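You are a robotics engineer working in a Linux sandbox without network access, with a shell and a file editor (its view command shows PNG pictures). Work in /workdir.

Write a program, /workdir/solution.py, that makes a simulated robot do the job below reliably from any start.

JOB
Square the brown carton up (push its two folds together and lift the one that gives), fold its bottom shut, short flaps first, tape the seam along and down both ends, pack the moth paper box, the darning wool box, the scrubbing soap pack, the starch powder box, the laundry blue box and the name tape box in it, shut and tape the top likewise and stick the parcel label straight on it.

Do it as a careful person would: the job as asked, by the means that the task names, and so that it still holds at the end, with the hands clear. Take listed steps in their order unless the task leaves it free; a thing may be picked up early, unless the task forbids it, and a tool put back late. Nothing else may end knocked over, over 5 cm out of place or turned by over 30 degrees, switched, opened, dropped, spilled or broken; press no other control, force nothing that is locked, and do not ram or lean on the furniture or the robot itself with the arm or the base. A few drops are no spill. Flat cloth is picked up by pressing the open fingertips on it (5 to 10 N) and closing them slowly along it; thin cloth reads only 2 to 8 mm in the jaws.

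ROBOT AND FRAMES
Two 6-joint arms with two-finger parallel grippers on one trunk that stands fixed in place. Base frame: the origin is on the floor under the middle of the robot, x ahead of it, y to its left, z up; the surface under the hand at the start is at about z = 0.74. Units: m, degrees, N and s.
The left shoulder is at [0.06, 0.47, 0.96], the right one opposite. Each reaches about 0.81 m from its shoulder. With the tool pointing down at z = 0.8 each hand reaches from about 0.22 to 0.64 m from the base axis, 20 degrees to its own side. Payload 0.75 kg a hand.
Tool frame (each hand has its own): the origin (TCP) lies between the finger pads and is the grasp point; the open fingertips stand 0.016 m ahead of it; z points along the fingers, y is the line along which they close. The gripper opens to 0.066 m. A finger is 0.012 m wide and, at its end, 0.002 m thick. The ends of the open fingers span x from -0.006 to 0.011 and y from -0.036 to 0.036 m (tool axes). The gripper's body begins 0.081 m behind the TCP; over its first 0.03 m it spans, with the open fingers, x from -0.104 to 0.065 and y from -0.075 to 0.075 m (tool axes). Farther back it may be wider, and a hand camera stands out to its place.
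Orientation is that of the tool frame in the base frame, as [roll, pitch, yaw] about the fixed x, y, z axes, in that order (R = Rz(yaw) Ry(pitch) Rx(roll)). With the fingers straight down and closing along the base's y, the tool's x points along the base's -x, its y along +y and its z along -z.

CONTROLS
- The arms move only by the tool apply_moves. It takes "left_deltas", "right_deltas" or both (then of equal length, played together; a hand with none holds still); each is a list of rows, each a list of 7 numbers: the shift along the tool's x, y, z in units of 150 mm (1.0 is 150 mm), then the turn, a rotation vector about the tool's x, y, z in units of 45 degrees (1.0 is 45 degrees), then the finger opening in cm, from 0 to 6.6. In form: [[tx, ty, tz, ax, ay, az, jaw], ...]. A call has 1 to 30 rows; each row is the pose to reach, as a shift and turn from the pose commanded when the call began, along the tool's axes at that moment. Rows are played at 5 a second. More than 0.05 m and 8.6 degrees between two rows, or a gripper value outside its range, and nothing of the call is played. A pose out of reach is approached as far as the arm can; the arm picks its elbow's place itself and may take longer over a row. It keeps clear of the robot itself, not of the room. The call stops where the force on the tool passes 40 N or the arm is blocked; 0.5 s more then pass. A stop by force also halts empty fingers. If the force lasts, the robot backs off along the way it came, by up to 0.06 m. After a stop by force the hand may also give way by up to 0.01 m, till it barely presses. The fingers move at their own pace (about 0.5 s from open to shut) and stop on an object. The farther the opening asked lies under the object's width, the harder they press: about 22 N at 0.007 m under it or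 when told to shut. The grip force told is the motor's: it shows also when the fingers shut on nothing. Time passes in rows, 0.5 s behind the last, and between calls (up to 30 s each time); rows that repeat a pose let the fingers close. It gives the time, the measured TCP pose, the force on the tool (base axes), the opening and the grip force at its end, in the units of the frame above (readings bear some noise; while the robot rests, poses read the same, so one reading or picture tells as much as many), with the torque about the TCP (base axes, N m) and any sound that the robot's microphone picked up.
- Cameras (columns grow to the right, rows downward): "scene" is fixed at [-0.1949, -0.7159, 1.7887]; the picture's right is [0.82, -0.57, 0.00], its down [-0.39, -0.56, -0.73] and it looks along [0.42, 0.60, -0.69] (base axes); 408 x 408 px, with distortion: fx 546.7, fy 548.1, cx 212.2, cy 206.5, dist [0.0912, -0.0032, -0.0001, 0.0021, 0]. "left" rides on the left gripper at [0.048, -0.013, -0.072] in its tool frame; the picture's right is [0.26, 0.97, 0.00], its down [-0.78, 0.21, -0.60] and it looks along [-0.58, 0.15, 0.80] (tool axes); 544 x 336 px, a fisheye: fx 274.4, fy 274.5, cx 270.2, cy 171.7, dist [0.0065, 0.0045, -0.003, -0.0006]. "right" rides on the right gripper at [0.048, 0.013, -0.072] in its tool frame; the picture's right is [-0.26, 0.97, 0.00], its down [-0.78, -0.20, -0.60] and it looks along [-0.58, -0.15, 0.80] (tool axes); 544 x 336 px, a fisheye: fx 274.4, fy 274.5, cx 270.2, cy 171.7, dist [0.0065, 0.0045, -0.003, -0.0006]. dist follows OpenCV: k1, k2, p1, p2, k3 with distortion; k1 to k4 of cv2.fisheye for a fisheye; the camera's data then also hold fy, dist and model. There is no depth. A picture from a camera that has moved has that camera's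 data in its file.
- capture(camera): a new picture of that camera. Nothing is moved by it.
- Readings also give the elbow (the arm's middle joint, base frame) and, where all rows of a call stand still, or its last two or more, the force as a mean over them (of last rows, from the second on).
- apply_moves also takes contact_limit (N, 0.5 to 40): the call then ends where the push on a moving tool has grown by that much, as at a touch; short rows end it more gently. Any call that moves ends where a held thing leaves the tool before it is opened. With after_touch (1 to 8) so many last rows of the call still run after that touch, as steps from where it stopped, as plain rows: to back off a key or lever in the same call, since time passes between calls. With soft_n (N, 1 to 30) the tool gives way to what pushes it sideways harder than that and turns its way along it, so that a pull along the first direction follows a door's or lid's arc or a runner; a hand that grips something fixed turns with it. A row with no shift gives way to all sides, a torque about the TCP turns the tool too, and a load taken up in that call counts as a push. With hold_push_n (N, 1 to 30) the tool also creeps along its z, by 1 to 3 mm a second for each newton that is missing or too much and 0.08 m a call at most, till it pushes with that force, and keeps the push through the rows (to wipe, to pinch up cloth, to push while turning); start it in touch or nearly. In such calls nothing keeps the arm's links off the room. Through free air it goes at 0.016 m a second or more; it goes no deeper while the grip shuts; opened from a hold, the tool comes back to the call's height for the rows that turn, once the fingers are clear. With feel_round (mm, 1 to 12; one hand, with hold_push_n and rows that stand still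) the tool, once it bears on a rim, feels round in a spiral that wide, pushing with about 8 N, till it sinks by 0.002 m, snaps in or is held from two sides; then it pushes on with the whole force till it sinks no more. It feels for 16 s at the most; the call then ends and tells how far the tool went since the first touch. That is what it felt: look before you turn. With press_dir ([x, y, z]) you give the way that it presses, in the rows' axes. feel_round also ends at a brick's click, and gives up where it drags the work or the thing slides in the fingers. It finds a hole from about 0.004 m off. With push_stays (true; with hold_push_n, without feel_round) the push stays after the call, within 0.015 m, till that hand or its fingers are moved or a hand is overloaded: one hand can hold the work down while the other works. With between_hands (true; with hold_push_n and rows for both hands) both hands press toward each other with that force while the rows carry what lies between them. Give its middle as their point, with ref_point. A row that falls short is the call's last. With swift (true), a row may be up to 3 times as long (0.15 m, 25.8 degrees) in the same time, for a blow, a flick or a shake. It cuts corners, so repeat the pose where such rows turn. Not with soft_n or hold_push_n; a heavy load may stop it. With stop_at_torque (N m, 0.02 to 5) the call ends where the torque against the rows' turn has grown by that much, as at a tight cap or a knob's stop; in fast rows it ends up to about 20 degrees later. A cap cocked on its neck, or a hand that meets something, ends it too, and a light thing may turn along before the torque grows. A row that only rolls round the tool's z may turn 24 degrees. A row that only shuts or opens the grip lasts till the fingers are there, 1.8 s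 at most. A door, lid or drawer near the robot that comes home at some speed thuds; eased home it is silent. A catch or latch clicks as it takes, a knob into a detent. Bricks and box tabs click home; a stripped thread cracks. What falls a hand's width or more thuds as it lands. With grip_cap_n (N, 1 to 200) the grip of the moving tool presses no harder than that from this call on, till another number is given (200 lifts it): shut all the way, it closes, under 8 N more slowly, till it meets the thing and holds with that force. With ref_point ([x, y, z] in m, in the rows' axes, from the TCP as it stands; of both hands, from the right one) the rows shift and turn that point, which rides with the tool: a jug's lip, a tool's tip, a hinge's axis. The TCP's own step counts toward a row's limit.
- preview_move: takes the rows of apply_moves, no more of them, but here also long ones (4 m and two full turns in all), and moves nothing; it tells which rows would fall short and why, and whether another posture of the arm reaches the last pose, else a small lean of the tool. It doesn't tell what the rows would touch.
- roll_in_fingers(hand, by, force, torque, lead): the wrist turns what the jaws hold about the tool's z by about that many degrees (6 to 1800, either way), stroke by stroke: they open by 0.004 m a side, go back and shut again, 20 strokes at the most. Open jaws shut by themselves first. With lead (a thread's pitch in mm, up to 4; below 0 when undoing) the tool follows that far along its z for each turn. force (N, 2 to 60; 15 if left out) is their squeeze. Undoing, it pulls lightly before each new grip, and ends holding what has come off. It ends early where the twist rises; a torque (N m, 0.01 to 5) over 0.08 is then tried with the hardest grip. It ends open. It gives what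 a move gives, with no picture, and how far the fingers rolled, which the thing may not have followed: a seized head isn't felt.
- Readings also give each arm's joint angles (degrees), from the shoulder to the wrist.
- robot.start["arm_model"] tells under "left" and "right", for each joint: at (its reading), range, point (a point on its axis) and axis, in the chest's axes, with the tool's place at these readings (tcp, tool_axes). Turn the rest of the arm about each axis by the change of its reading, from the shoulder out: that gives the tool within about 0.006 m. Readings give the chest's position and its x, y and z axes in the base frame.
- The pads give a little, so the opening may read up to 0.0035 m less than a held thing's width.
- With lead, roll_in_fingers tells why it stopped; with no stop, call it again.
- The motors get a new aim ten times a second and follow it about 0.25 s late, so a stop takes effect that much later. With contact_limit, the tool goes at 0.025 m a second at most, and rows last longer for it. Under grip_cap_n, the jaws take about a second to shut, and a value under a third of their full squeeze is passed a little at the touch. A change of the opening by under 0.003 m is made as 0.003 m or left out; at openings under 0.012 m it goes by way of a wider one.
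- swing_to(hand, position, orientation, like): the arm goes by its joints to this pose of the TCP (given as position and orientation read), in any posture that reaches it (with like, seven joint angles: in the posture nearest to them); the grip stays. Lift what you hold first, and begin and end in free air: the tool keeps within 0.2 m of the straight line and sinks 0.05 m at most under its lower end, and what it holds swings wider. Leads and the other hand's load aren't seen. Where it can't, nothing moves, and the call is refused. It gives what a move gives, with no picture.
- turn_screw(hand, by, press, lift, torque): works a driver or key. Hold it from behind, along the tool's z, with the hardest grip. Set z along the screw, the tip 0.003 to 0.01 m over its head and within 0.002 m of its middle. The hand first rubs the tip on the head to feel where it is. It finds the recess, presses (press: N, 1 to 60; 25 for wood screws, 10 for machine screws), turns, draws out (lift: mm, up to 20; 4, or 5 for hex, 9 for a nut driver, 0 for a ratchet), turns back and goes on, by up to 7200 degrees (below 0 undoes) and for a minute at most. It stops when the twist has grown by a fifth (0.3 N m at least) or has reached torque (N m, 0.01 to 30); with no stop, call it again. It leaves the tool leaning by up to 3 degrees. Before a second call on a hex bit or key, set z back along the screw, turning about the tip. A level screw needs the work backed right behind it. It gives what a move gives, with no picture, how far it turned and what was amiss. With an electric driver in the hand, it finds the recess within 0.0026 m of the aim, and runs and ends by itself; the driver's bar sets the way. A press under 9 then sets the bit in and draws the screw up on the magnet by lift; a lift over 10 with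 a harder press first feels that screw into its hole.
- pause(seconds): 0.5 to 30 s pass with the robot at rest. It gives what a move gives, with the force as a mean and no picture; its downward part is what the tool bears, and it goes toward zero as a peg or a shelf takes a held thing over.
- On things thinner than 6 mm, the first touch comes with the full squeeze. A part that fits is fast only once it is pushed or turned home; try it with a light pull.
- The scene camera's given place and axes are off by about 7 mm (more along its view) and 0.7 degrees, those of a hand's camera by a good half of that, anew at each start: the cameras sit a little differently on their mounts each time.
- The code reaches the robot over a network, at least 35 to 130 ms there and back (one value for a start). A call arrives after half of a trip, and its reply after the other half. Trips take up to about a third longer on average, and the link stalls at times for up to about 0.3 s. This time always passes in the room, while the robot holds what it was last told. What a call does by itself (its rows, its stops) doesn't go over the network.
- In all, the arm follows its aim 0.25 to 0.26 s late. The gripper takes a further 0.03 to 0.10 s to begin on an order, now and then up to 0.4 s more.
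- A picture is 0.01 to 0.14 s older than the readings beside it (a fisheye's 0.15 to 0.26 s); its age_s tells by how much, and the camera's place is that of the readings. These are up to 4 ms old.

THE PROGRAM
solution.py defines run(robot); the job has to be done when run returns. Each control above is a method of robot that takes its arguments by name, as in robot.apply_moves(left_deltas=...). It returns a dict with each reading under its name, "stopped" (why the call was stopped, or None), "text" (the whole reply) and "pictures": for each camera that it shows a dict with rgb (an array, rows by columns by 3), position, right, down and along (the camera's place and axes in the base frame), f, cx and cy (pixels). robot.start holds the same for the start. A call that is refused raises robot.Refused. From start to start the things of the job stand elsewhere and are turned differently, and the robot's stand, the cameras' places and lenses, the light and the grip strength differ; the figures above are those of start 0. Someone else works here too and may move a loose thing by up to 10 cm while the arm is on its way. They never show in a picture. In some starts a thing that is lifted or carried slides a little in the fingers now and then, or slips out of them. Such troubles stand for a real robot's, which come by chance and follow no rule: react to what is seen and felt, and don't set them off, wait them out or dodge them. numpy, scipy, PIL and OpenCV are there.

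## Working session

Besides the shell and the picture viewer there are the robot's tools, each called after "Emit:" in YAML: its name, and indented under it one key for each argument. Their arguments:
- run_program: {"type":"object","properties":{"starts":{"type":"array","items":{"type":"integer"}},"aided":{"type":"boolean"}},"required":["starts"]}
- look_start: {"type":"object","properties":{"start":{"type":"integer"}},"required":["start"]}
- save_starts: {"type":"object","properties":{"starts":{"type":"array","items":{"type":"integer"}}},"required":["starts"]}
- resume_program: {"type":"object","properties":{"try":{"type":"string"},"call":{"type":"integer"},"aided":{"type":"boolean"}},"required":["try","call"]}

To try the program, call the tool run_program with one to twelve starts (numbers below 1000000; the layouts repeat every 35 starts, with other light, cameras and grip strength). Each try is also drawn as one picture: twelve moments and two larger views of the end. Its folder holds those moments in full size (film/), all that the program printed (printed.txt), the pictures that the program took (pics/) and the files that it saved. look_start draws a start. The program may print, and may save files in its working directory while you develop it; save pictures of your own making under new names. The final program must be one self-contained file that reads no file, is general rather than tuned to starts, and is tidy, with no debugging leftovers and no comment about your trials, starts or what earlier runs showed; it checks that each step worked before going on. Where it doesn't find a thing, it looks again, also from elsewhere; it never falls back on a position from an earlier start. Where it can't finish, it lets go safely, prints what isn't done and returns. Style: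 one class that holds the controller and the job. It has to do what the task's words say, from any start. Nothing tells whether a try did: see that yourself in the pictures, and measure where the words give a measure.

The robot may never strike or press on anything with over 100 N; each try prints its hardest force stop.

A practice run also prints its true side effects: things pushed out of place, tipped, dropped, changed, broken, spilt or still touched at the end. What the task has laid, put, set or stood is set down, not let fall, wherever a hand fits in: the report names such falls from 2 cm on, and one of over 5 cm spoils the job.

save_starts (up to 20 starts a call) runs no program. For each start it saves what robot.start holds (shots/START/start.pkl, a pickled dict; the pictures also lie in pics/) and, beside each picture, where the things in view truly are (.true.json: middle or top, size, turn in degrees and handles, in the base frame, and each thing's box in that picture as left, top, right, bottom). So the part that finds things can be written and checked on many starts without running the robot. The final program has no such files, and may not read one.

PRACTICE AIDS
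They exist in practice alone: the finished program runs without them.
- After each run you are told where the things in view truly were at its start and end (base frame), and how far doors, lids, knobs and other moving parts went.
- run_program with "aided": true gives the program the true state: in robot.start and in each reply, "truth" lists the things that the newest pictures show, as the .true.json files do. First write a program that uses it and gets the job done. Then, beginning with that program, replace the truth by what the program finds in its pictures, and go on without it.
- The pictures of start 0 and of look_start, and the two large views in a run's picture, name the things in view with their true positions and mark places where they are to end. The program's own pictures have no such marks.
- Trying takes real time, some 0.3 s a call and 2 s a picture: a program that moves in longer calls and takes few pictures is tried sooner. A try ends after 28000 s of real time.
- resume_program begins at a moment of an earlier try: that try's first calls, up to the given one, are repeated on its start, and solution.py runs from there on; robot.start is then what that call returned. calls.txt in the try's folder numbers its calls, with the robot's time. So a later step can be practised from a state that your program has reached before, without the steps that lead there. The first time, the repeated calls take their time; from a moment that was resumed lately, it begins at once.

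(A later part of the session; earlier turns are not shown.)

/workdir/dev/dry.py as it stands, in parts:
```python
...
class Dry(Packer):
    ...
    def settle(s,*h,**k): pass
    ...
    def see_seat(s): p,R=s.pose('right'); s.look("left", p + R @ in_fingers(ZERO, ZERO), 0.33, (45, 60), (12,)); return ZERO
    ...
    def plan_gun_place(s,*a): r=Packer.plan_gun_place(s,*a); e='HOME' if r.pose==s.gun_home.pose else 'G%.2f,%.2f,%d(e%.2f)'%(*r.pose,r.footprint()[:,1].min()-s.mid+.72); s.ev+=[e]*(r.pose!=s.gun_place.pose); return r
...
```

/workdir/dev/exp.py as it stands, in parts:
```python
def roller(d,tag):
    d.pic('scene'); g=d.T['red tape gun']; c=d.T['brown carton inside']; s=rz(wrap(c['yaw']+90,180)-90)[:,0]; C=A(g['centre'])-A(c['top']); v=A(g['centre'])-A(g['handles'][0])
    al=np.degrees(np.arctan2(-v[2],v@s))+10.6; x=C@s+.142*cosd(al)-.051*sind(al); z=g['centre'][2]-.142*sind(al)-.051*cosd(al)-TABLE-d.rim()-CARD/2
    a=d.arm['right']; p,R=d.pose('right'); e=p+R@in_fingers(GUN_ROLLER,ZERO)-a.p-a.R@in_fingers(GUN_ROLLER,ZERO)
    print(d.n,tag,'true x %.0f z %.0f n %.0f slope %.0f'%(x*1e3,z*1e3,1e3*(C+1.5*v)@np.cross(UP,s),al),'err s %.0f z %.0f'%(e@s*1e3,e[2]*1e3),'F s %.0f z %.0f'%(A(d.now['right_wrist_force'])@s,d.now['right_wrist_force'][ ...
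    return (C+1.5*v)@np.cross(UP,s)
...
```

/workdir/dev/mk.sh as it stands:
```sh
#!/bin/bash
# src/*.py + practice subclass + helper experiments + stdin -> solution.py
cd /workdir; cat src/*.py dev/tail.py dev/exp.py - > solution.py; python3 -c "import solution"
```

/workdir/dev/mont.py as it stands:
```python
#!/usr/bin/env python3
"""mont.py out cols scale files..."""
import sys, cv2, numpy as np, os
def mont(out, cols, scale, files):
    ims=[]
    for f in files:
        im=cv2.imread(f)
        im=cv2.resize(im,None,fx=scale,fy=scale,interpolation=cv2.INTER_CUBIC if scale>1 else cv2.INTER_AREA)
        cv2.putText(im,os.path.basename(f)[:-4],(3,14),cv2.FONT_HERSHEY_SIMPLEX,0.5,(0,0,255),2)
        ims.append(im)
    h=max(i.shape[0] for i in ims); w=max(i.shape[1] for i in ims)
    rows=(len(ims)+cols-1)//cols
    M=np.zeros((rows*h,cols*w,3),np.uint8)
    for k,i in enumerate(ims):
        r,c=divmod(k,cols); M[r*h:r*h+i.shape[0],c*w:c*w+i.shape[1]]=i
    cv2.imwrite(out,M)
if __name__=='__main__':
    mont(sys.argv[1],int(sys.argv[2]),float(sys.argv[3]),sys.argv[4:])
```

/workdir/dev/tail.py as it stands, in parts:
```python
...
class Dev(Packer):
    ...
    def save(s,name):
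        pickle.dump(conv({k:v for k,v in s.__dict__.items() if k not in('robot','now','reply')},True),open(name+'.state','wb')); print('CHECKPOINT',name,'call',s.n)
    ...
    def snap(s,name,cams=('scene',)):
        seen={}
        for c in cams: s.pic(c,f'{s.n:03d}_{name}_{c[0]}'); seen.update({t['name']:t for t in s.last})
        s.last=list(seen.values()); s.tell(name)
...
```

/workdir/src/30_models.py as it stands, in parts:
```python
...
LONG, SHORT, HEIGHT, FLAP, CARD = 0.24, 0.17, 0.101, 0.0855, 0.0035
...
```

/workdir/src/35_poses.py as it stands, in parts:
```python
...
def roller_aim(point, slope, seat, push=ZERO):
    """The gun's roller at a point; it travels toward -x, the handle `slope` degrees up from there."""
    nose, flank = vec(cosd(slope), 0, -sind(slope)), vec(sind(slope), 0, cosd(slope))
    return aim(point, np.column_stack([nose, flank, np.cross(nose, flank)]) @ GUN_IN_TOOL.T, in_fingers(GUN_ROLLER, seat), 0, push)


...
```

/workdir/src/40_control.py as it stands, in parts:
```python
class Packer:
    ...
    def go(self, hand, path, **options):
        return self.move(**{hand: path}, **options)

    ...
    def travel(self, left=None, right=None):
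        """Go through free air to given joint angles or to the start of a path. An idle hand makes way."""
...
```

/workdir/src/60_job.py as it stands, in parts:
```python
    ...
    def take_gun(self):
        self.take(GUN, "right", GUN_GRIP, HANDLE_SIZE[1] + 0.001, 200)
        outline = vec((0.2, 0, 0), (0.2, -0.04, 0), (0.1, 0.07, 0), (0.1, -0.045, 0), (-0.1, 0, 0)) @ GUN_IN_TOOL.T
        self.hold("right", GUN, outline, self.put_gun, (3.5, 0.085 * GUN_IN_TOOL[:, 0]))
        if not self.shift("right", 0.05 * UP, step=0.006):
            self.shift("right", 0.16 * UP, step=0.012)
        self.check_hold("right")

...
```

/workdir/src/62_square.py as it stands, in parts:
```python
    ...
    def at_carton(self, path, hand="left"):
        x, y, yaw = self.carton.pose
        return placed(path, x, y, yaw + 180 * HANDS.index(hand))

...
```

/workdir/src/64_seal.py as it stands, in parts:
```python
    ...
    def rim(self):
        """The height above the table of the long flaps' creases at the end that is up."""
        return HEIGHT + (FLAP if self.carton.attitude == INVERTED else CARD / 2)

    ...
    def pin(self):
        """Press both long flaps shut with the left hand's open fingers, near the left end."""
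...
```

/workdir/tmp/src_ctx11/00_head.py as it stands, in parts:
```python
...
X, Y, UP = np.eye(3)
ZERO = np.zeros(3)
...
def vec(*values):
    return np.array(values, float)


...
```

```bash
cd /workdir; cat src/66_pack.py src/90_run.py src/30_models.py; cat dev/tail.py; cat dev/exp.py | head -120
```

```text
    # ------------------------------------------------------------ packing

    def contains(self, views, name):
        """Whether an item's colour shows inside the open carton."""
        inside = set_down([resting(cuboid((LONG - 0.02, SHORT - 0.02, 0.04)))], *self.carton.pose)
        opening = set_down([cuboid((LONG, SHORT, 0.001), HEIGHT * UP)], *self.carton.pose)
        return sum(np.count_nonzero(patches(view, ITEMS[name][0]).cells & (beyond(view, inside, view.rays) < 0)
                                    & (beyond(view, opening, view.rays) < 0)) for view in views) > 20

    def put_in(self, name):
        if not self.ready(name):
            self.make_room()
        easy, hand, grip = self.packing_choice(name, self.blocks[name])
        if easy < 0:
            raise Failed(f"the {name} is out of reach")
        self.take_item(name, hand, grip)
        block, (behind, across, below), side = self.blocks[name], SLOTS[name], -SIDE[hand]
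        height, flip = block.top - TABLE, rz(heading(grip.R[:, 2]))
        along, across = side * (LONG / 2 - behind - block.size[0] / 2), side * across

        def at(x, share, z, tilt):
            turned = rx(np.copysign(tilt, across)) @ flip
            return self.at_carton(Aim(vec(x, share * across, z) + turned @ (grip.p - UP * height / 2), turned @ grip.R), hand)

        z, entry = 2 * CARD + below + block.size[1] / 2 * sind(20) + height / 2 * cosd(20), along - 0.022 * side
        path = [at(0.4 * entry - 0.07, 0, 0.24, 0), at(0.4 * entry - 0.02, 0.25, 0.225, 5), at(0.6 * entry, 0.6, 0.16, 15),
                at(entry, 1, z + 0.04 + 0.03 * (not below), 20), at(entry, 1, z + 0.012, 20)]
        self.travel(**{hand: path})
        self.check_hold(hand)
        self.go(hand, path[1:], step=0.015)
        self.settle(hand)
        self.go(hand, at(along + 0.004 * side, 1, z + 0.012, 20), step=0.006)
        self.lower(hand, at(along + 0.001 * side, 1, z, 20))
        self.release(hand, 100 * block.size[1] + 0.9)
        self.go(hand, [at(along, 1, z + 0.045, 20), *path[2::-1]], step=0.015)

    def pack(self):
        """Put the items in, one after the other, and see each lie inside."""
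        self.spread_flaps()
        for name in [name for name in ITEMS if name in self.blocks]:
            for _ in range(7):
                signs = self.attempt(self.put_in, name), self.contains(self.spread_flaps(), name)
                if all(signs) or any(signs) and not self.spot(name):
                    break
            else:
                raise Failed(f"the {name} is not in the carton")
            del self.blocks[name]
            self.stranded.discard(name)

    # ------------------------------------------------------------ the label

    def label_place(self):
        """Where the label belongs: along the seam on the near flap, its gripped end to the right."""
        x, y, yaw = self.carton.pose
        return vec(*(rz(yaw) @ vec(0.04, -0.042, 0))[:2] + (x, y), yaw + 180)

    def plan_label(self):
        """The plainest pinch that both takes the label off the feeder and lays it on the carton."""
        below = self.blocks["carton"]._replace(top=TABLE + SHUT_HEIGHT - 0.012)
        pinches = itertools.product((0, 15, -15, 30, -30, 45, -45), (20, 30, 40, 50), (1, -1))
        pinches = sorted(pinches, key=lambda pinch: abs(pinch[0]) / 1.5 + pinch[1])
        for least, (skew, pitch, roll) in itertools.product((0.5, 0), pinches):
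            if (merit("right", placed(label_way_off(skew, pitch, roll), *self.blocks[LABEL].pose), self.obstacles(LABEL, "feeder")) > least
                    and merit("right", placed(label_way_down(skew, roll), *self.label_place()), [below, *self.obstacles("carton")]) > least):
                return skew, pitch, roll
        raise Failed("the label is out of reach")

    def take_label(self):
        self.withdraw("left")
        self.seek(LABEL)
        skew, pitch, roll = self.plan_label()
        before, pinch, *away = path = placed(label_way_off(skew, pitch, roll), *self.blocks[LABEL].pose)
        self.travel(right=[raised(before, 0.06), *path])
        self.go("right", before)
        self.settle("right")
        self.go("right", pinch, step=0.006)
        self.settle("right")
        self.grip("right", 0, 6, grip_cap_n=200)
        self.hold("right", points=vec(*itertools.product((-0.04, 0.04), (-0.03 * roll,), (0.12,))))
        self.go("right", away[0]._replace(jaw=0), step=0.005)
        self.go("right", away[1]._replace(jaw=0), step=0.01)
        return label_way_down(skew, roll)

    def see_label(self, held):
        """How far the label, held above its place or lying on it, is off that place: x and y in its axes, and its turn."""
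        x, y, yaw = self.label_place()
        view = self.look("left", vec(x, y, TABLE + SHUT_HEIGHT + 0.06 * held), 0.28, (20, 35))
        grip = vec(0.057 - 0.102 * cosd(36), 0, SHUT_HEIGHT + 0.102 * sind(36) + 0.04) if held else vec(-0.045, 0, SHUT_HEIGHT)

        def shape(off):
            sheet = cuboid((*LABEL_SIZE, 0.0005), 0.045 * X) @ ry(off[3]).T + grip
            return set_down([sheet @ rz(off[2]).T + (*off[:2], 0)], x, y, yaw)

        score, off = fit([view], "white", shape, [vec(0, 0, turned, 36 * held) for turned in (0, -20, 20)],
                         vec(0.015, 0.015, 12, 8 if held else 0.5))
        return off[:3] if score > 0.65 else None

    def dab(self, *places):
        """Press the label on with the left hand's open fingertips, at these places along it; they stay on the last."""
        def at(x, up, force=0.0):
            return placed(aim(vec(x, 0, SHUT_HEIGHT + up), rz(180) @ leaning(30), TIP, 4.2, -force * UP), *self.label_place())

        if not self.arm["left"].push.any():
            self.travel(left=[at(places[0], 0.05)])
        for x in places:
            self.shift("left", 0.015 * UP, push=ZERO)
            self.go("left", at(x, 0.015))
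            self.settle("left")
            self.go("left", [at(x, 0.002), at(x, -0.002, 7)], step=0.005)

    def lay_label(self):
        path, (x, y, yaw) = self.take_label(), self.label_place()
        self.travel(right=placed(path, x, y, yaw))
        self.settle("right")
        off = self.see_label(held=True)
        if off is not None:
            (x, y, _), yaw = vec(x, y, 0) - rz(yaw - off[2]) @ vec(*off[:2], 0), yaw - off[2]
        path = placed(path, x, y, yaw)
        self.go("right", path[0])
        self.settle("right")
        self.go("right", path[1:], step=0.006)
        self.dab(0.04, 0.003)
        self.release("right", 0.8)
        back = -unit(path[-1].R[:, 2] * (1, 1, 0))
        self.shift("right", 0.03 * back, step=0.005)
        self.shift("right", 0.08 * back + 0.06 * UP)

    def stick_label(self):
        self.see_carton()
        if self.see_label(held=False) is None:
            self.lay_label()
        self.dab(-0.022, -0.045)
        self.shift("left", 0.08 * UP, push=ZERO)
        self.see_carton()
        off = self.see_label(held=False)
        if off is None:
            raise Failed("the label is not on the carton")
        if abs(off[2]) > 5:
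            print("The label is not straight.")

    # ------------------------------------------------------------ the job

    def return_gun(self):
        """Put the gun back where it was found; the parcel makes way if it has to."""
        if self.gun_home.gap(self.blocks["carton"]) < 0.04:
            self.bench = self.bench + (0, 0.08, 0)
            self.centre_carton()
        self.gun_place = self.gun_home
        self.stow_gun()

    def run(self):
        steps = [("find the things", self.survey), ("make room", self.make_room), ("square the carton", self.square),
                 ("turn it bottom up", self.turn_to, INVERTED), ("fold the bottom", self.fold_flaps), ("tape the bottom", self.tape),
                 ("make room", self.make_room), ("turn it upright", self.turn_to, UPRIGHT), ("pack it", self.pack),
                 ("fold the top", self.fold_flaps), ("tape the top", self.tape), ("stick the label on", self.stick_label),
                 ("put the tape gun back", self.return_gun)]
        try:
            while steps:
                self.insist(*steps[0][1:])
                steps.pop(0)
        except (Failed, self.robot.Refused) as trouble:
            print(f"Stopped: {trouble}. Not done: {', '.join(step[0] for step in steps)}.")
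        self.finish()

    def finish(self):
        """Let go of everything and take the hands away."""
        for step in (self.let_go, lambda: self.withdraw("left"), lambda: self.withdraw("right")):
            try:
                step()
            except (Failed, self.robot.Refused) as trouble:
                print(f"While clearing the hands: {trouble}.")


def run(robot):
    Packer(robot).run()


# ---------------------------------------------------------------- the things' shapes

ITEMS = {"moth paper box": ("green", (0.09, 0.054, 0.024)), "darning wool box": ("purple", (0.088, 0.05, 0.03)),
         "scrubbing soap pack": ("yellow", (0.085, 0.052, 0.034)), "starch powder box": ("pink", (0.08, 0.05, 0.038)),
         "laundry blue box": ("blue", (0.075, 0.048, 0.03)), "name tape box": ("red", (0.07, 0.042, 0.026))}
GUN, LABEL = "tape gun", "parcel label"
CUBE = np.array(list(itertools.product((0, 1), repeat=3)), float)
LONG, SHORT, HEIGHT, FLAP, CARD = 0.24, 0.17, 0.101, 0.0855, 0.0035
SHUT_HEIGHT = HEIGHT + 2 * CARD
LABEL_SIZE, FEEDER_TOP = (0.114, 0.076), 0.075
# The carton's axes run along its long walls, from its bottom to its top, and from its front to its back wall.
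# Its attitude is its turn about the first of them, starting from how it lies at first.
LYING, INVERTED, UPRIGHT = 0, -90, 90
BOTTOM, TOP = 0, 1
LONG_FLAPS, SHORT_FLAPS = np.s_[0::2], np.s_[1::2]


def cuboid(size, centre=(0, 0, 0)):
    return (CUBE - 0.5) * size + centre


def carton_plates(attitude, wall, flaps):
    """Walls and flaps of the carton about its middle; flaps holds four angles for each end."""
    long_side, short_side, axis = vec(LONG, 0, 0), SHORT * vec(cosd(wall), 0, sind(wall)), vec(0, 1, 0)
    corner, plates = -(long_side + short_side) / 2, []
    for index, side in enumerate((long_side, short_side, -long_side, -short_side)):
        along = unit(side)
        out = vec(along[2], 0, -along[0])
        plates.append(corner - axis * HEIGHT / 2 + CUBE @ [side, axis * HEIGHT, out * CARD])
        for end, angle in zip((-axis, axis), flaps[:, index]):
            hinge = corner + along * 0.004 + out * CARD / 2 + end * (HEIGHT / 2 - CARD * (index % 2))
            reach, face = end * cosd(angle) - out * sind(angle), out * cosd(angle) + end * sind(angle)
            plates.append(hinge - face * CARD / 2 + CUBE @ [side - along * 0.008, reach * FLAP, face * CARD])
        corner = corner + side
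    return np.array(plates) @ rx(attitude).T


def resting(solids):
    return solids - UP * solids[..., 2].min()


def set_down(solids, x, y, yaw):
    R = rz(yaw)
    return [corners @ R.T + (x, y, TABLE) for corners in solids]


def measure_carton(views, attitude, starts, guess):
    """The agreement, pose, wall angle and flap angles that fit the views best; only flaps that stand up are measured."""
    free = np.zeros((2, 4), bool)
    free[int(attitude == UPRIGHT)] = attitude != LYING
    free &= guess < 75
    flaps = guess.copy()

    def shape(x):
        flaps[free] = x[4:]
        return set_down(resting(carton_plates(attitude, x[3], flaps)), *x[:3])

    spread = vec(0.03, 0.03, 15, 20 if attitude == LYING else 3, *[12] * free.sum())
    score, x = fit(views, "carton", shape, [vec(*start, *guess[free]) for start in starts], spread, 0.87)
    flaps[free] = x[4:]
    return score, x[:3], x[3], flaps


# The red parts of the gun as it lies on its side, nose along x: its handle and the hub of its roll.
HANDLE_SIZE = (0.1275, 0.02, 0.03)
GUN_SHAPE = [cuboid(HANDLE_SIZE, (-0.0897, -0.0176, 0.028)),
             np.array([(0.034 + 0.0357 * cosd(a), 0.009 + 0.0357 * sind(a), 0.053) for a in range(0, 360, 15)])]
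GUN_SIZE = (0.307, 0.125, 0.058)
LABEL_SHAPE = [cuboid((*LABEL_SIZE, 0.0005), (0, 0, FEEDER_TOP))]


def forms(name):
    """A thing's colour, and its solids and size for each way in which it may rest."""
    if name == GUN:
        return "gun", [(GUN_SHAPE, GUN_SIZE)]
    if name == LABEL:
        return "white", [(LABEL_SHAPE, (*LABEL_SIZE, FEEDER_TOP))]
    colour, (length, width, height) = ITEMS[name]
    return colour, [([resting(cuboid(size))], size) for size in ((length, width, height), (length, height, width))]


def in_plain_sight(view, colour, solids):
    """Whether each of the solids is near and shows most of itself."""
    for corners in solids:
        middle = corners.mean(axis=0)
        inner = middle + np.multiply.outer((0.3, 0.7), corners - middle)
        if np.linalg.norm(middle - view.origin) > 0.55 or shows(view, colour, inner)[0].mean() < 0.6:
            return False
    return True


def recognise(views, name, expected=None):
    """The block of a thing that the views show, or None."""
    colour, options = forms(name)
    best = 0.7, None
    for solids, size in options:
        starts = [vec(*expected.pose)] if expected else []
        starts += [vec(x, y, yaw) for x, y in spots(views, colour, 0.7 * size[2], 3 + len(views) // 2)
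                   for yaw in range(0, 360 if name == GUN else 180, 45)]
        score, x = fit(views, colour, lambda x: set_down(solids, *x), starts, vec(0.03, 0.03, 30))
        if score > best[0] and any(in_plain_sight(view, colour, set_down(solids, *x)) for view in views):
            near = expected.yaw if expected and name in ITEMS else 0
            yaw = near + wrap(x[2] - near, 360 if name == GUN else 180)
            best = score, Block(vec(*x[:2], TABLE), yaw, size[:2], TABLE + size[2])
        if best[0] > 0.85:
            break
    return best[1]


def find_handle(views):
    """The free end of the gun's handle and its direction toward the nose, however the gun lies; or None."""
    def shape(x):
        return [cuboid(HANDLE_SIZE) @ (rz(x[3]) @ ry(x[4]) @ rx(x[5])).T + x[:3]]

    def hub_toward(direction):
        points = x[:3] + 0.125 * direction + np.vstack([cuboid(size) for size in np.linspace(0.01, 0.09, 9)])
        return sum(weight * shows(view, colour, points)[0].sum()
                   for view in views for colour, weight in (("gun", 4), ("yellow", 1), ("carton", 1)))

    starts = [vec(x, y, TABLE + 0.04, yaw, 0, 20) for x, y in spots(views, "gun", 0.04, 2 + len(views)) for yaw in range(0, 180, 45)]
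    score, x = fit(views, "gun", shape, starts, vec(0.04, 0.04, 0.03, 30, 12, 40))
    if score < 0.72 or not -0.005 < x[2] - TABLE < 0.2:
        return None
    along = rz(x[3]) @ ry(x[4]) @ X
    along = max((along, -along), key=hub_toward)
    return x[:3] - HANDLE_SIZE[0] / 2 * along, along


# ======================================================================= practice only
import pickle, json, os, builtins, traceback
A=np.array
def print(*a,**k):
    if os.path.exists('.link'):
        with open('log.txt','a') as f: builtins.print(*a,file=f)
    else: builtins.print(*a,**k)
def f3(v,n=3): return '['+' '.join(f'{x:.{n}f}' for x in v)+']'
def conv(x,out):
    if out and isinstance(x,(Block,Aim)): return ('@'+type(x).__name__,*x)
    if not out and type(x) is tuple and x and isinstance(x[0],str) and x[0][0]=='@': return globals()[x[0][1:]](*x[1:])
    if callable(x): return None
    if type(x) is dict: return {k:conv(v,out) for k,v in x.items()}
    if type(x) is list: return [conv(v,out) for v in x]
    if type(x) is SimpleNamespace: return SimpleNamespace(**conv(vars(x),out))
    return x
class Dev(Packer):
    def __init__(s,robot,state=None):
        s.n=0; s.T={}; s.last=[]; s.loud=True; Packer.__init__(s,robot); s.note(robot.start)
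        if state:
            st=conv(pickle.load(open('/workdir/runs/'+state+'.state','rb')),False); s.loud=True
            for h in HANDS: vars(s.arm[h]).update(vars(st['arm'][h]))
            vars(s.carton).update(vars(st.pop('carton'))); st.pop('arm'); s.__dict__.update(st)
            s.gun_place=s.gun_place or s.blocks.get(GUN)
            if 'B' in st: s.blocks={k:Block(*b) for k,b in st['B'].items()}
    def note(s,r):
        for t in r.get('truth') or []: s.T[t['name']]=t
    def call(s,name,**kw):
        r=Packer.call(s,name,**kw); s.n+=1; s.note(r); s.reply=r
        if name=='apply_moves':
            x=[l for l in r['text'].split('\n') if not l.startswith(('time','left_','right_','chest','left joints allow','right joints allow','stops so far')) and 'as much as was asked' not in l]
            if x: print('  >>',s.n,' | '.join(x)[:150])
        return r
    def play(s,tracks,**kw):
        for h,t in tracks.items():
            if not t: return None
            Q=A([s.arm[h].q]+[x[0] for x in t]); w=[]
            if min(margin(q) for q in Q)<1.5: w.append('LIMIT '+f3(min(Q,key=margin),0))
            if np.abs(np.diff(Q,axis=0)).max()>25: w.append('JUMP')
            if max(stretch(h,*forward(h,q)) for q in Q)>REACH-1e-4: w.append('REACH')
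            if w: print('  !!',s.n,h,*w)
        q0={h:nearest(h,s.arm[h].q,*s.pose(h)) for h in tracks}; st=Packer.play(s,tracks,**kw)
        with open('data.pkl','ab') as f:
            for h in tracks: a=s.arm[h]; pickle.dump(dict(n=s.n,h=h,st=st,rows=len(tracks[h]),q=a.q,way=a.way,trim=a.trim,push=a.push,q0=q0[h],qm=nearest(h,a.q,*s.pose(h)),qc=nearest(h,a.q,*a.command),F=s.now[h+'_wrist_force']),f)
        if s.film and s.n>=s.film: s.snap('f')
        return st
    film=0
    def save(s,name):
        pickle.dump(conv({k:v for k,v in s.__dict__.items() if k not in('robot','now','reply')},True),open(name+'.state','wb')); print('CHECKPOINT',name,'call',s.n)
    def show(s,tag='',hands=HANDS):
        for h in ([hands] if isinstance(hands,str) else hands):
            p,R=s.pose(h); a=s.arm[h]
            print(f"{s.n} {tag} {h[0].upper()} p{f3(p)} e{f3((p-a.p)*1000,0)} r{f3(rotvec(R@a.R.T),0)} F{f3(s.now[h+'_wrist_force'],0)} w{s.width(h)*1000:.1f} q{f3(a.q[3:],0)}")
    def capture(s,h):
        v=Packer.capture(s,h); s.last=s.reply.get('truth') or []; cv2.imwrite(f'v{s.n:04d}{h[0]}.png',s.reply['pictures'][h]['rgb'][:,:,::-1])
        pickle.dump(dict(hand=h,q=v.q,pic={k:x for k,x in s.reply['pictures'][h].items() if k!='rgb'},fault=s.arm[h].fault,truth=s.last,way=s.arm[h].way,load=s.arm[h].load,w=s.width(h),tag=getattr(s,'tag','')),open(f'v{s.n:04d}{h[0]}.pkl','wb')); v.n=s.n
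        return v
    def pic(s,cam,name=None):
        r=s.call('capture',camera=cam); p=r['pictures'][cam]
        if name: s.keep(p,name,r.get('truth'))
        s.last=r.get('truth') or []
        return p
    def keep(s,p,name,truth=None):
        cv2.imwrite(f'{name}.png',p['rgb'][:,:,::-1]); json.dump({k:(v.tolist() if hasattr(v,'tolist') else v) for k,v in p.items() if k!='rgb'}|{'truth':truth,'read':{k:v for k,v in s.now.items() if k.startswith(('left_','right_'))}},open(name+'.json','w'))
    def tell(s,tag=''):
        o=[]
        for t in s.last:
            n=t['name']
            if n=='brown carton': o.append(f"C{f3(t['centre'])} yaw{t['yaw']} tilt{t['tilt']}")
            elif n.startswith('brown carton') and 'now' in t and (abs(t['now'])>3 or 'wall' in n): o.append(''.join(w[:2] for w in n.split()[2:4])+f"={t['now']:.0f}")
            elif n=='brown carton inside': o.append('in'+f3(t['top'])+f" y{t['yaw']:.0f}")
            elif n=='red tape gun' and t['centre'][2]>0.772: o.append(f"G{f3(t['centre'])} yaw{t['yaw']} tilt{t['tilt']} h{t.get('handles')}")
        print('   T',tag,' '.join(sorted(o)))
    def wall(s):
        a=[180-t['now'] if 'back' in t['name'] else t['now'] for t in s.last if t['name'].endswith('wall') and 'now' in t]
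        return a[0] if a else -1
    def snap(s,name,cams=('scene',)):
        seen={}
        for c in cams: s.pic(c,f'{s.n:03d}_{name}_{c[0]}'); seen.update({t['name']:t for t in s.last})
        s.last=list(seen.values()); s.tell(name)
    def accept(s,name,block):
        ok=Packer.accept(s,name,block); t=s.T.get('red '+name if name==GUN else name)
        if block is None: print('  see',s.n,name[:8],'NONE')
        elif t: print('  see',s.n,name[:8],'ok' if ok else 'REJ',f3(block.centre[:2]),'%.0f'%block.yaw,'err',f3((block.centre[:2]-t['centre'][:2])*1000,0),'%.0f'%wrap(block.yaw-t['yaw'],90),'' if name not in ITEMS or block.size[1]>.04 else 'ON SIDE')
        else: print('  see',s.n,name[:8],'ok' if ok else 'REJ',f3(block.centre[:2]),'%.0f'%block.yaw)
        return ok
    def see_carton(s,*a,**k):
        V=Packer.see_carton(s,*a,**k); c=s.carton
        print('  carton',s.n,f3(c.pose[:2]),'%.0f'%c.pose[2],'wall %.0f'%c.wall,f3(s.upper_flaps(),0),'views',len(V)); s.tell()
        return V
    def steps(s,text):
        for st in text.split(','):
            st=st.strip(); s.insist(getattr(s,st.split("(")[0]),*(eval("("+st.split("(")[1].replace(";",",").replace(")",",)")) if "(" in st else ()))
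    def insist(s,step,*a,**k):
        print(f"--- {step.__name__} call {s.n} t={s.now['time']:.0f}"); r=Packer.insist(s,step,*a,**dict(k,tries=s.TRIES))
        if step!=s.let_go and not any(x.put_back for x in s.arm.values()): s.save(f"c{s.n}")
        return r
    TRIES=3
    def travel(s,*a,**k):
        if s.n>s.LIMIT: raise KeyboardInterrupt
        return Packer.travel(s,*a,**k)
    LIMIT=1500
    def put_in(s,name):
        print('  put_in',name,s.n); Packer.put_in(s,name); s.save(f"c{s.n}")
    def contains(s,views,name):
        r=Packer.contains(s,views,name); t=s.T.get(name)
        print('  contains',name[:8],r,t and (f3(t['centre']),t['yaw'],t.get('tilt')))
        s.tried=getattr(s,'tried',())+(name,); return r
    def taped(s,h):
        r=Packer.taped(s,h); print('  taped',s.n,h,r); return r
    def see_seat(s):
        r=Packer.see_seat(s); print('  seat',s.n,f3(r)); return r
    def seek_gun(s):
        r=Packer.seek_gun(s); t=s.T.get('red tape gun')
        if r: print('  handle',s.n,f3(r[0]+.064*r[1]),'%.0f'%heading(r[1]),t and (t.get('handles'),t['yaw'],t['tilt']))
        return r
    def tape_end(s):
        print('  tape_end',s.n); s.save(f"c{s.n}"); Packer.tape_end(s)
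    def see_label(s,held):
        r=Packer.see_label(s,held); print('  label',s.n,held,r is not None and f3(r)); return r

def run(robot):
    try: trial(robot)
    except BaseException as e: print('CRASH','\n'.join(l for l in traceback.format_exc().split('\n') if '~~' not in l and '^^' not in l)[-900:])
def roller(d,tag):
    d.pic('scene'); g=d.T['red tape gun']; c=d.T['brown carton inside']; s=rz(wrap(c['yaw']+90,180)-90)[:,0]; C=A(g['centre'])-A(c['top']); v=A(g['centre'])-A(g['handles'][0])
    al=np.degrees(np.arctan2(-v[2],v@s))+10.6; x=C@s+.142*cosd(al)-.051*sind(al); z=g['centre'][2]-.142*sind(al)-.051*cosd(al)-TABLE-d.rim()-CARD/2
    a=d.arm['right']; p,R=d.pose('right'); e=p+R@in_fingers(GUN_ROLLER,ZERO)-a.p-a.R@in_fingers(GUN_ROLLER,ZERO)
    print(d.n,tag,'true x %.0f z %.0f n %.0f slope %.0f'%(x*1e3,z*1e3,1e3*(C+1.5*v)@np.cross(UP,s),al),'err s %.0f z %.0f'%(e@s*1e3,e[2]*1e3),'F s %.0f z %.0f'%(A(d.now['right_wrist_force'])@s,d.now['right_wrist_force'][2]),'w %.1f'%(d.width('right')*1e3),d.heard,f3(c['top'][:2]),'gy',g['yaw'],'gt',g['tilt']); d.heard=[]
    return (C+1.5*v)@np.cross(UP,s)
def gunrel(d,tag):
    d.pic('scene'); p,R=d.pose('right'); t=[t for t in d.last if t['name']=='red tape gun']
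    print(d.n,tag,'t%.1f'%d.now['time'],'w%.1f'%(1000*d.width('right')),t and (f3((A(t[0]['centre'])-p)@R*1000,0),f3((A(t[0]['handles'][0])-p)@R*1000,0)),d.heard); d.heard=[]
```

```bash
cd /workdir; ls runs | tail -12; cat dev/seg.sh; cat dev/data.py; for s in 35 40; do echo == $s; grep -nE "^(---|Mishap|Stopped|CRASH)|tape_end|taped|seat" runs/103_start$s/log.txt | cut -c1-110; done
```

```text
099_start28
099_start3
099_start5
100_start16
101_start16
102_start22
103_start35
103_start36
103_start40
103_start44
103_start48
103_start57
#!/bin/bash
# dev/seg.sh run from to : log lines between two call numbers
awk -v a=$2 -v b=$3 '{ if (match($0,/^(  (carton|>>|!!|see|taped|seat|handle|label|tape_end) |--- [a-z_]+ call |CHECKPOINT c)[0-9]+/)) { s=substr($0,RSTART,RLENGTH); sub(/.*[^0-9]/,"",s); n=s+0 } if (n>=a && n<=b && $0 !~ /^CHECK/) print }' /workdir/runs/$1/log.txt | sed -E 's/C\[[^]]*\] yaw[-0-9.]* tilt[0-9]* //; s/ (babo|frbo|lebo|ribo|bawa|riwa)=(8[89]|9[0-2])//g; s/; the commanded pose.*//; s/ views 2//' | cut -c1-${W:-150}
"""dev/data.py run first last: goals, errors and forces per play"""
import pickle,sys,glob
exec(open('/workdir/src/00_head.py').read()+open('/workdir/src/10_arm.py').read())
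np.set_printoptions(precision=0,suppress=True,linewidth=200)
f=open(glob.glob('/workdir/runs/'+sys.argv[1]+'*/data.pkl')[0],'rb')
while True:
    try: d=pickle.load(f)
    except EOFError: break
    if int(sys.argv[2])<=d['n']<=int(sys.argv[3]):
        p,R=forward(d['h'],d['q']); pm,Rm=forward(d['h'],d['qm']); i=lambda v:' '.join('%.0f'%x for x in v)
        print(d['n'],d['h'][0],d['rows'],'| goal',i(p*1000),'| err',i((pm-p)*1000),'| F',i(d['F']),'| push',i(d['push']),str(d['st'] or '')[11:50])
== 35
1:--- survey call 0 t=0
14:--- make_room call 46 t=104
20:--- square call 86 t=196
31:--- turn_to call 153 t=342
37:--- fold_flaps call 175 t=403
49:--- tape call 231 t=567
53:  taped 237 right False
54:  tape_end 237
57:  seat 250 [-1.836 0.002 0.007]
65:  taped 280 right False
66:  tape_end 280
69:  seat 298 [22.843 0.003 0.004]
77:  taped 331 right False
78:  tape_end 331
81:  seat 345 [-1.091 0.002 0.005]
91:  taped 388 right True
92:  taped 392 left False
96:  taped 416 right False
97:  tape_end 416
100:  seat 431 [-0.966 0.000 0.006]
108:  taped 461 right False
109:  tape_end 461
112:  seat 477 [-0.396 0.002 0.005]
120:  taped 505 right True
121:  taped 507 left True
123:--- make_room call 507 t=1201
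125:--- turn_to call 507 t=1201
134:--- pack call 546 t=1312
178:--- fold_flaps call 712 t=1671
186:Mishap: a hand ran into something.
187:--- let_go call 752 t=1789
193:Mishap: a hand ran into something.
194:--- let_go call 779 t=1860
202:Stopped: a hand ran into something. Not done: fold the top, tape the top, stick the label on, put the tape
== 40
1:--- survey call 0 t=0
15:--- make_room call 47 t=118
21:--- square call 85 t=215
30:--- turn_to call 134 t=323
36:--- fold_flaps call 156 t=386
48:--- tape call 211 t=548
52:  taped 217 right False
53:  tape_end 217
56:  seat 230 [-1.797 0.000 0.004]
64:  taped 258 right True
65:  taped 262 left False
71:  taped 299 right False
72:  tape_end 299
75:  seat 312 [-5.720 0.000 0.003]
81:  taped 341 right False
82:  tape_end 341
85:  seat 358 [-36.991 0.000 0.003]
86:Mishap: the tape does not take.
87:--- let_go call 383 t=931
91:  taped 402 right False
92:  tape_end 402
95:  seat 414 [-4.981 0.000 0.003]
104:  taped 445 right False
105:  tape_end 445
108:  seat 460 [-13.393 0.000 0.001]
114:Mishap: the tape gun slipped out.
115:--- let_go call 474 t=1140
131:  taped 544 right False
132:  tape_end 544
135:  seat 559 [-29.708 0.000 0.003]
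136:Mishap: the tape does not take.
137:--- let_go call 587 t=1376
141:  taped 606 right False
142:  tape_end 606
145:  seat 621 [-10.498 0.000 0.002]
154:  taped 649 right False
155:  tape_end 649
158:  seat 661 [-2.308 0.000 0.004]
164:  taped 692 right False
165:  tape_end 692
168:  seat 707 [-2.528 0.001 0.005]
180:  taped 751 right True
181:  taped 753 left True
183:--- make_room call 753 t=1740
185:--- turn_to call 753 t=1740
193:--- pack call 793 t=1850
213:Mishap: the scrubbing soap pack slipped out.
214:--- let_go call 863 t=2000
219:Mishap: the scrubbing soap pack is out of reach.
220:--- let_go call 867 t=2006
225:Mishap: the scrubbing soap pack is out of reach.
226:--- let_go call 871 t=2009
231:Mishap: the scrubbing soap pack is out of reach.
232:--- let_go call 875 t=2012
237:Mishap: the scrubbing soap pack is out of reach.
238:--- let_go call 879 t=2015
243:Mishap: the scrubbing soap pack is out of reach.
244:--- let_go call 883 t=2018
249:Mishap: the scrubbing soap pack is out of reach.
250:--- let_go call 887 t=2021
254:Mishap: the scrubbing soap pack is not in the carton.
255:--- let_go call 891 t=2024
259:Mishap: the scrubbing soap pack is out of reach.
260:--- let_go call 895 t=2027
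265:Mishap: the scrubbing soap pack is out of reach.
266:--- let_go call 899 t=2031
271:Mishap: the scrubbing soap pack is out of reach.
272:--- let_go call 903 t=2034
277:Mishap: the scrubbing soap pack is out of reach.
278:--- let_go call 907 t=2037
283:Mishap: the scrubbing soap pack is out of reach.
284:--- let_go call 911 t=2040
289:Mishap: the scrubbing soap pack is out of reach.
290:--- let_go call 915 t=2043
295:Mishap: the scrubbing soap pack is out of reach.
296:--- let_go call 919 t=2046
300:Mishap: the scrubbing soap pack is not in the carton.
301:--- let_go call 923 t=2049
305:Mishap: the scrubbing soap pack is out of reach.
306:--- let_go call 927 t=2052
311:Mishap: the scrubbing soap pack is out of reach.
312:--- let_go call 931 t=2056
317:Mishap: the scrubbing soap pack is out of reach.
318:--- let_go call 935 t=2059
323:Mishap: the scrubbing soap pack is out of reach.
324:--- let_go call 939 t=2062
329:Mishap: the scrubbing soap pack is out of reach.
330:--- let_go call 943 t=2065
335:Mishap: the scrubbing soap pack is out of reach.
336:--- let_go call 947 t=2068
341:Mishap: the scrubbing soap pack is out of reach.
342:--- let_go call 951 t=2071
346:Stopped: the scrubbing soap pack is not in the carton. Not done: pack it, fold the top, tape the top, stic
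```

```bash
cd /workdir; W=200 dev/seg.sh 103_start35 231 400; python3 dev/data.py 103_start35 250 272; python3 dev/data.py 103_start35 345 375
```

```text
  carton 231 [0.377 0.015] -83 wall 91 [54 88 53 88]
   T  babo=53 frbo=53 in[0.372 0.017 0.921] y-83 lewa=90
--- tape call 231 t=567
  see 233 tape gun ok [0.598 -0.321] -58 err [4 -4] -1 
  carton 237 [0.377 0.015] -83 wall 90 [54 88 53 88]
   T  babo=53 frbo=53 lewa=90
  taped 237 right False
  tape_end 237
  see 240 tape gun ok [0.597 -0.319] -57 err [3 -2] -0 
  seat 250 [-1.836 0.002 0.007]
  >> 257 heard: rip
  >> 258 heard: snap, rip
  >> 259 heard: snap, rip
  >> 260 heard: snap
  see 272 tape gun ok [0.601 -0.334] -60 err [4 -5] -1 
  carton 276 [0.372 0.023] -82 wall 90 [90 88 90 88]
   T  in[0.367 0.025 0.921] y-83 lewa=90
  taped 280 right False
  tape_end 280
  see 283 tape gun ok [0.601 -0.331] -59 err [4 -2] -0 
  seat 298 [22.843 0.003 0.004]
  >> 308 heard: rip
  >> 309 heard: rip
  >> 310 heard: snap
  >> 311 heard: rip, snap
  see 323 tape gun ok [0.602 -0.336] -60 err [3 -5] -1 
  carton 327 [0.366 0.029] -83 wall 90 [90 88 90 88]
   T  in[0.361 0.031 0.921] y-83 lewa=90
  taped 331 right False
  tape_end 331
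  see 334 tape gun ok [0.602 -0.333] -59 err [3 -2] -0 
  seat 345 [-1.091 0.002 0.005]
  >> 353 heard: rip, rip
  >> 354 heard: rip
  >> 355 heard: rip, rip, rip
  >> 356 heard: snap
  see 368 tape gun ok [0.600 -0.333] -59 err [4 -4] -0 
  carton 372 [0.361 0.034] -83 wall 90 [90 88 90 88]
   T  in[0.357 0.036 0.921] y-83 lewa=90 ribo=93
  carton 386 [0.380 0.014] -86 wall 90 [90 88 90 88]
   T  in[0.376 0.017 0.921] y-86 lewa=90
  taped 388 right True
  taped 392 left False
251 l 15 | goal 367 97 1023 | err 4 1 2 | F 2 -3 0 | push 0 0 0 
252 l 2 | goal 367 97 1023 | err -4 -1 -2 | F 4 -2 1 | push 0 0 0 
253 l 2 | goal 367 97 1023 | err -1 -1 -2 | F -2 1 -1 | push 0 0 0 
254 l 19 | goal 367 97 938 | err 2 -2 3 | F -1 1 28 | push 0 0 -22 
255 r 4 | goal 420 -222 1084 | err 0 2 -1 | F 1 -0 -3 | push 0 0 0 
256 r 2 | goal 420 -222 1084 | err 0 1 -1 | F 4 2 -3 | push 0 0 0 
257 r 20 | goal 413 -160 1118 | err 4 -10 -3 | F 1 -4 -7 | push 0 0 0 
259 r 48 | goal 396 -23 1133 | err 3 -2 5 | F -2 -4 3 | push 0 0 -7 
260 r 13 | goal 401 -64 1278 | err 1 -0 -2 | F -1 -1 -6 | push 0 0 0 
261 r 8 | goal 428 -282 1278 | err 1 -4 0 | F 3 2 -0 | push 0 0 0 
262 l 8 | goal 367 97 1038 | err -1 1 -3 | F 0 0 -2 | push 0 0 0 
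264 r 35 | goal 582 -334 967 | err -1 0 -2 | F -6 -1 -5 | push 0 0 0 
265 r 2 | goal 582 -334 917 | err 1 0 3 | F 2 1 0 | push 0 0 0 
266 r 2 | goal 582 -334 917 | err 1 1 2 | F -6 -1 1 | push 0 0 0 
267 r 2 | goal 582 -334 917 | err 1 1 2 | F -4 -0 0 | push 0 0 0 
268 r 18 | goal 557 -291 766 | err -1 2 -0 | F 0 0 1 | push 0 0 0 
269 r 4 | goal 557 -291 766 | err -2 2 -3 | F 0 -0 1 | push 0 0 0 
270 r 4 | goal 557 -291 886 | err -2 1 -1 | F -1 -0 -1 | push 0 0 0 
271 r 11 | goal 467 -305 1000 | err -1 -0 1 | F 3 2 1 | push 0 0 0 
346 l 15 | goal 355 111 1023 | err 5 1 5 | F 3 -2 0 | push 0 0 0 
347 l 2 | goal 355 111 1023 | err -4 1 -4 | F 3 -2 -0 | push 0 0 0 
348 l 2 | goal 355 111 1023 | err -3 -0 -3 | F -2 0 0 | push 0 0 0 
349 l 19 | goal 355 111 938 | err -1 -2 3 | F 1 0 27 | push 0 0 -22 
350 r 4 | goal 406 -208 1083 | err -0 0 -2 | F 1 -0 -3 | push 0 0 0 
351 r 2 | goal 406 -208 1083 | err 0 1 -4 | F -2 -3 -6 | push 0 0 0 
352 r 2 | goal 406 -208 1083 | err -1 1 2 | F 1 -1 -6 | push 0 0 0 
353 r 20 | goal 398 -146 1117 | err 5 -9 -1 | F 2 -4 -7 | push 0 0 0 
355 r 48 | goal 381 -9 1132 | err -2 -0 5 | F -1 -5 1 | push 0 0 -7 
356 r 13 | goal 386 -50 1277 | err -1 0 3 | F 1 1 -1 | push 0 0 0 
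357 r 8 | goal 414 -268 1277 | err -3 -2 3 | F 3 2 -1 | push 0 0 0 
358 l 8 | goal 355 111 1038 | err -4 0 -4 | F -1 -0 -2 | push 0 0 0 
360 r 35 | goal 582 -334 967 | err -1 2 -4 | F -3 -0 -4 | push 0 0 0 
361 r 2 | goal 582 -334 917 | err 2 2 4 | F 2 2 1 | push 0 0 0 
362 r 2 | goal 582 -334 917 | err 0 2 -1 | F 3 3 2 | push 0 0 0 
363 r 2 | goal 582 -334 917 | err -1 1 -1 | F -4 -0 -1 | push 0 0 0 
364 r 18 | goal 557 -291 766 | err -1 1 2 | F 1 1 -1 | push 0 0 0 
365 r 4 | goal 557 -291 766 | err -2 1 -0 | F 0 0 1 | push 0 0 0 
366 r 4 | goal 557 -291 886 | err -3 1 -0 | F -0 1 -2 | push 0 0 0 
367 r 11 | goal 467 -305 1000 | err -1 2 0 | F 5 2 0 | push 0 0 0 
369 l 5 | goal 341 170 1113 | err -1 1 -2 | F 3 -2 0 | push 0 0 0 
371 r 11 | goal 352 -165 1080 | err -0 -1 3 | F -0 -1 -0 | push 0 0 0 
374 l 33 | goal 340 212 961 | err 1 2 -1 | F 0 -1 2 | push 0 0 0 
375 r 17 | goal 383 -143 961 | err 2 -2 -2 | F 1 0 1 | push 0 0 0 
```

```bash
cd /workdir; ls runs/103_start35 | head -20; ls runs/103_start35/film runs/103_start35/pics | head -40; sed -n 250,275p runs/103_start35/calls.txt | cut -c1-200
```

```text
c153.state
c175.state
c231.state
c237.state
c280.state
c331.state
c416.state
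c46.state
c461.state
c507.state
c546.state
c582.state
c607.state
c643.state
c665.state
c686.state
c708.state
c712.state
c86.state
calls.txt
runs/103_start35/film:
00_0s.png
01_57s.png
02_127s.png
03_206s.png
04_290s.png
05_450s.png
06_655s.png
07_956s.png
08_1117s.png
09_1378s.png
10_1615s.png
11_1968s.png

runs/103_start35/pics:
000_left.json
000_left.png
000_right.json
000_right.png
000_scene.json
000_scene.png
002_left.json
002_left.png
004_right.json
004_right.png
009_left.json
009_left.png
011_left.json
011_left.png
014_left.json
014_left.png
018_left.json
018_left.png
021_left.json
021_left.png
023_left.json
023_left.png
027_left.json
027_left.png
033_right.json
250 612.2 s capture
251 615.9 s apply_moves
252 617.0 s apply_moves
253 618.0 s apply_moves
254 622.4 s apply_moves
255 623.8 s apply_moves
256 624.9 s apply_moves
257 629.5 s apply_moves
258 636.1 s apply_moves
259 640.4 s apply_moves
260 643.6 s apply_moves
261 645.8 s apply_moves
262 648.0 s apply_moves
263 654.7 s apply_moves
264 656.4 s apply_moves
265 657.4 s apply_moves
266 658.4 s apply_moves
267 659.4 s apply_moves
268 663.7 s apply_moves
269 665.1 s apply_moves
270 666.8 s apply_moves
271 669.7 s apply_moves
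272 669.8 s capture
273 671.5 s apply_moves
274 671.6 s capture
275 674.6 s apply_moves
```

```bash
cd /workdir; ls runs/103_start35/v0[23]*.png | tr '\n' ' '; python3 dev/mont.py tmp/m.png 2 1.3 runs/103_start35/v0278r.png runs/103_start35/v0280r.png runs/103_start35/v0329r.png runs/103_start35/v0331r.png runs/103_start35/v0250l.png runs/103_start35/v0298l.png
```

```text
runs/103_start35/v0204l.png runs/103_start35/v0206r.png runs/103_start35/v0216l.png runs/103_start35/v0218r.png runs/103_start35/v0229l.png runs/103_start35/v0231r.png runs/103_start35/v0233r.png runs/103_start35/v0235l.png runs/103_start35/v0237r.png runs/103_start35/v0240r.png runs/103_start35/v0250l.png runs/103_start35/v0272r.png runs/103_start35/v0274l.png runs/103_start35/v0276r.png runs/103_start35/v0278r.png runs/103_start35/v0280r.png runs/103_start35/v0283r.png runs/103_start35/v0296l.png runs/103_start35/v0298l.png runs/103_start35/v0323r.png runs/103_start35/v0325l.png runs/103_start35/v0327r.png runs/103_start35/v0329r.png runs/103_start35/v0331r.png runs/103_start35/v0334r.png runs/103_start35/v0345l.png runs/103_start35/v0368r.png runs/103_start35/v0370l.png runs/103_start35/v0372r.png runs/103_start35/v0384l.png runs/103_start35/v0386r.png runs/103_start35/v0388r.png runs/103_start35/v0390l.png runs/103_start35/v0392l.png 
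```

View /workdir/tmp/m.png

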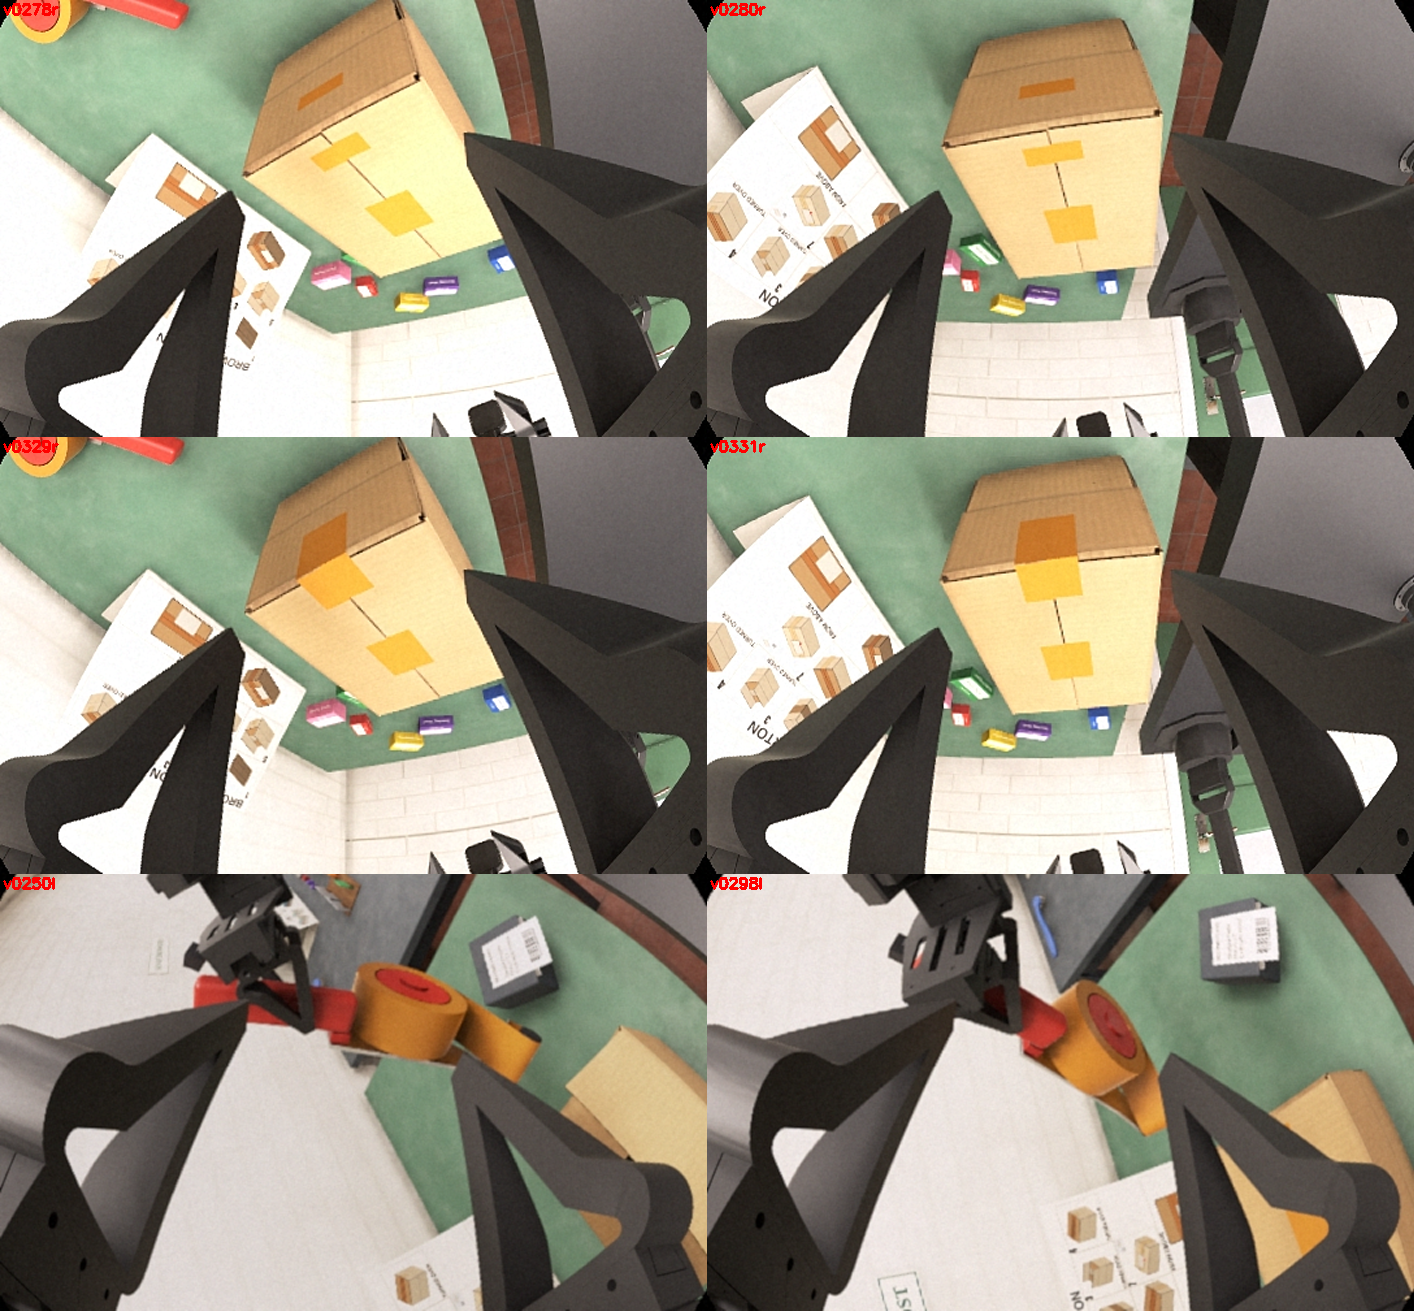

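```bash
cd /workdir; cat >> dev/exp.py <<'E'
class Fine(Dev):
    chunk=0
    def play(s,tracks,**kw):
        if not s.chunk or list(tracks)!=['right']: return Dev.play(s,tracks,**kw)
        t=tracks['right']
        for i in range(0,len(t),s.chunk):
            st=Dev.play(s,{'right':t[i:i+s.chunk]},**kw); h=list(s.heard); roller(s,''); s.heard=h if s.keepheard else []
            if st: return st
    keepheard=False
E
dev/mk.sh <<'E'
def trial(robot):
    d=Fine(robot,'103_start35/c237'); d.n=237; s=d
    seat, across = ZERO, 0.001
    def at(x, z, slope=105, push=ZERO):
        return s.at_carton(roller_aim(vec(x, across, s.rim() + CARD / 2 + z), slope, seat, push))
    def over():
        return [at(0.135, 0.002), at(0.135, 0.028, 100), at(0.107, 0.028, 95), at(0.107, 0.016, 95),
                *(at(x, 0.008, slope, -7 * UP) for x, slope in ((0.107, 95), (0.045, 95), (-0.022, 98)))]
    s.gun_place = s.plan_gun_place(); s.take_gun()
    s.travel(right=[at(0.17, 0.06), at(0.15, -0.032), at(0.09, -0.032), *over()])
    seat = s.see_seat(); s.pin()
    s.go("right", at(0.155, -0.032)); s.settle("right"); roller(s,'before'); vars(s.arm['right']).update(put_back=None); s.save('ready')
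    s.chunk=3; depth=.042
    s.go("right", [at(0.135 - depth, -0.032), at(0.135 - depth, 0.002)], step=0.005)
    s.chunk=4
    s.go("right", over(), step=0.006)
    s.chunk=0
    s.go("right", at(-0.02, 0.17, 110), step=0.012); s.snap('end')
E
```

```text
(no output)
```

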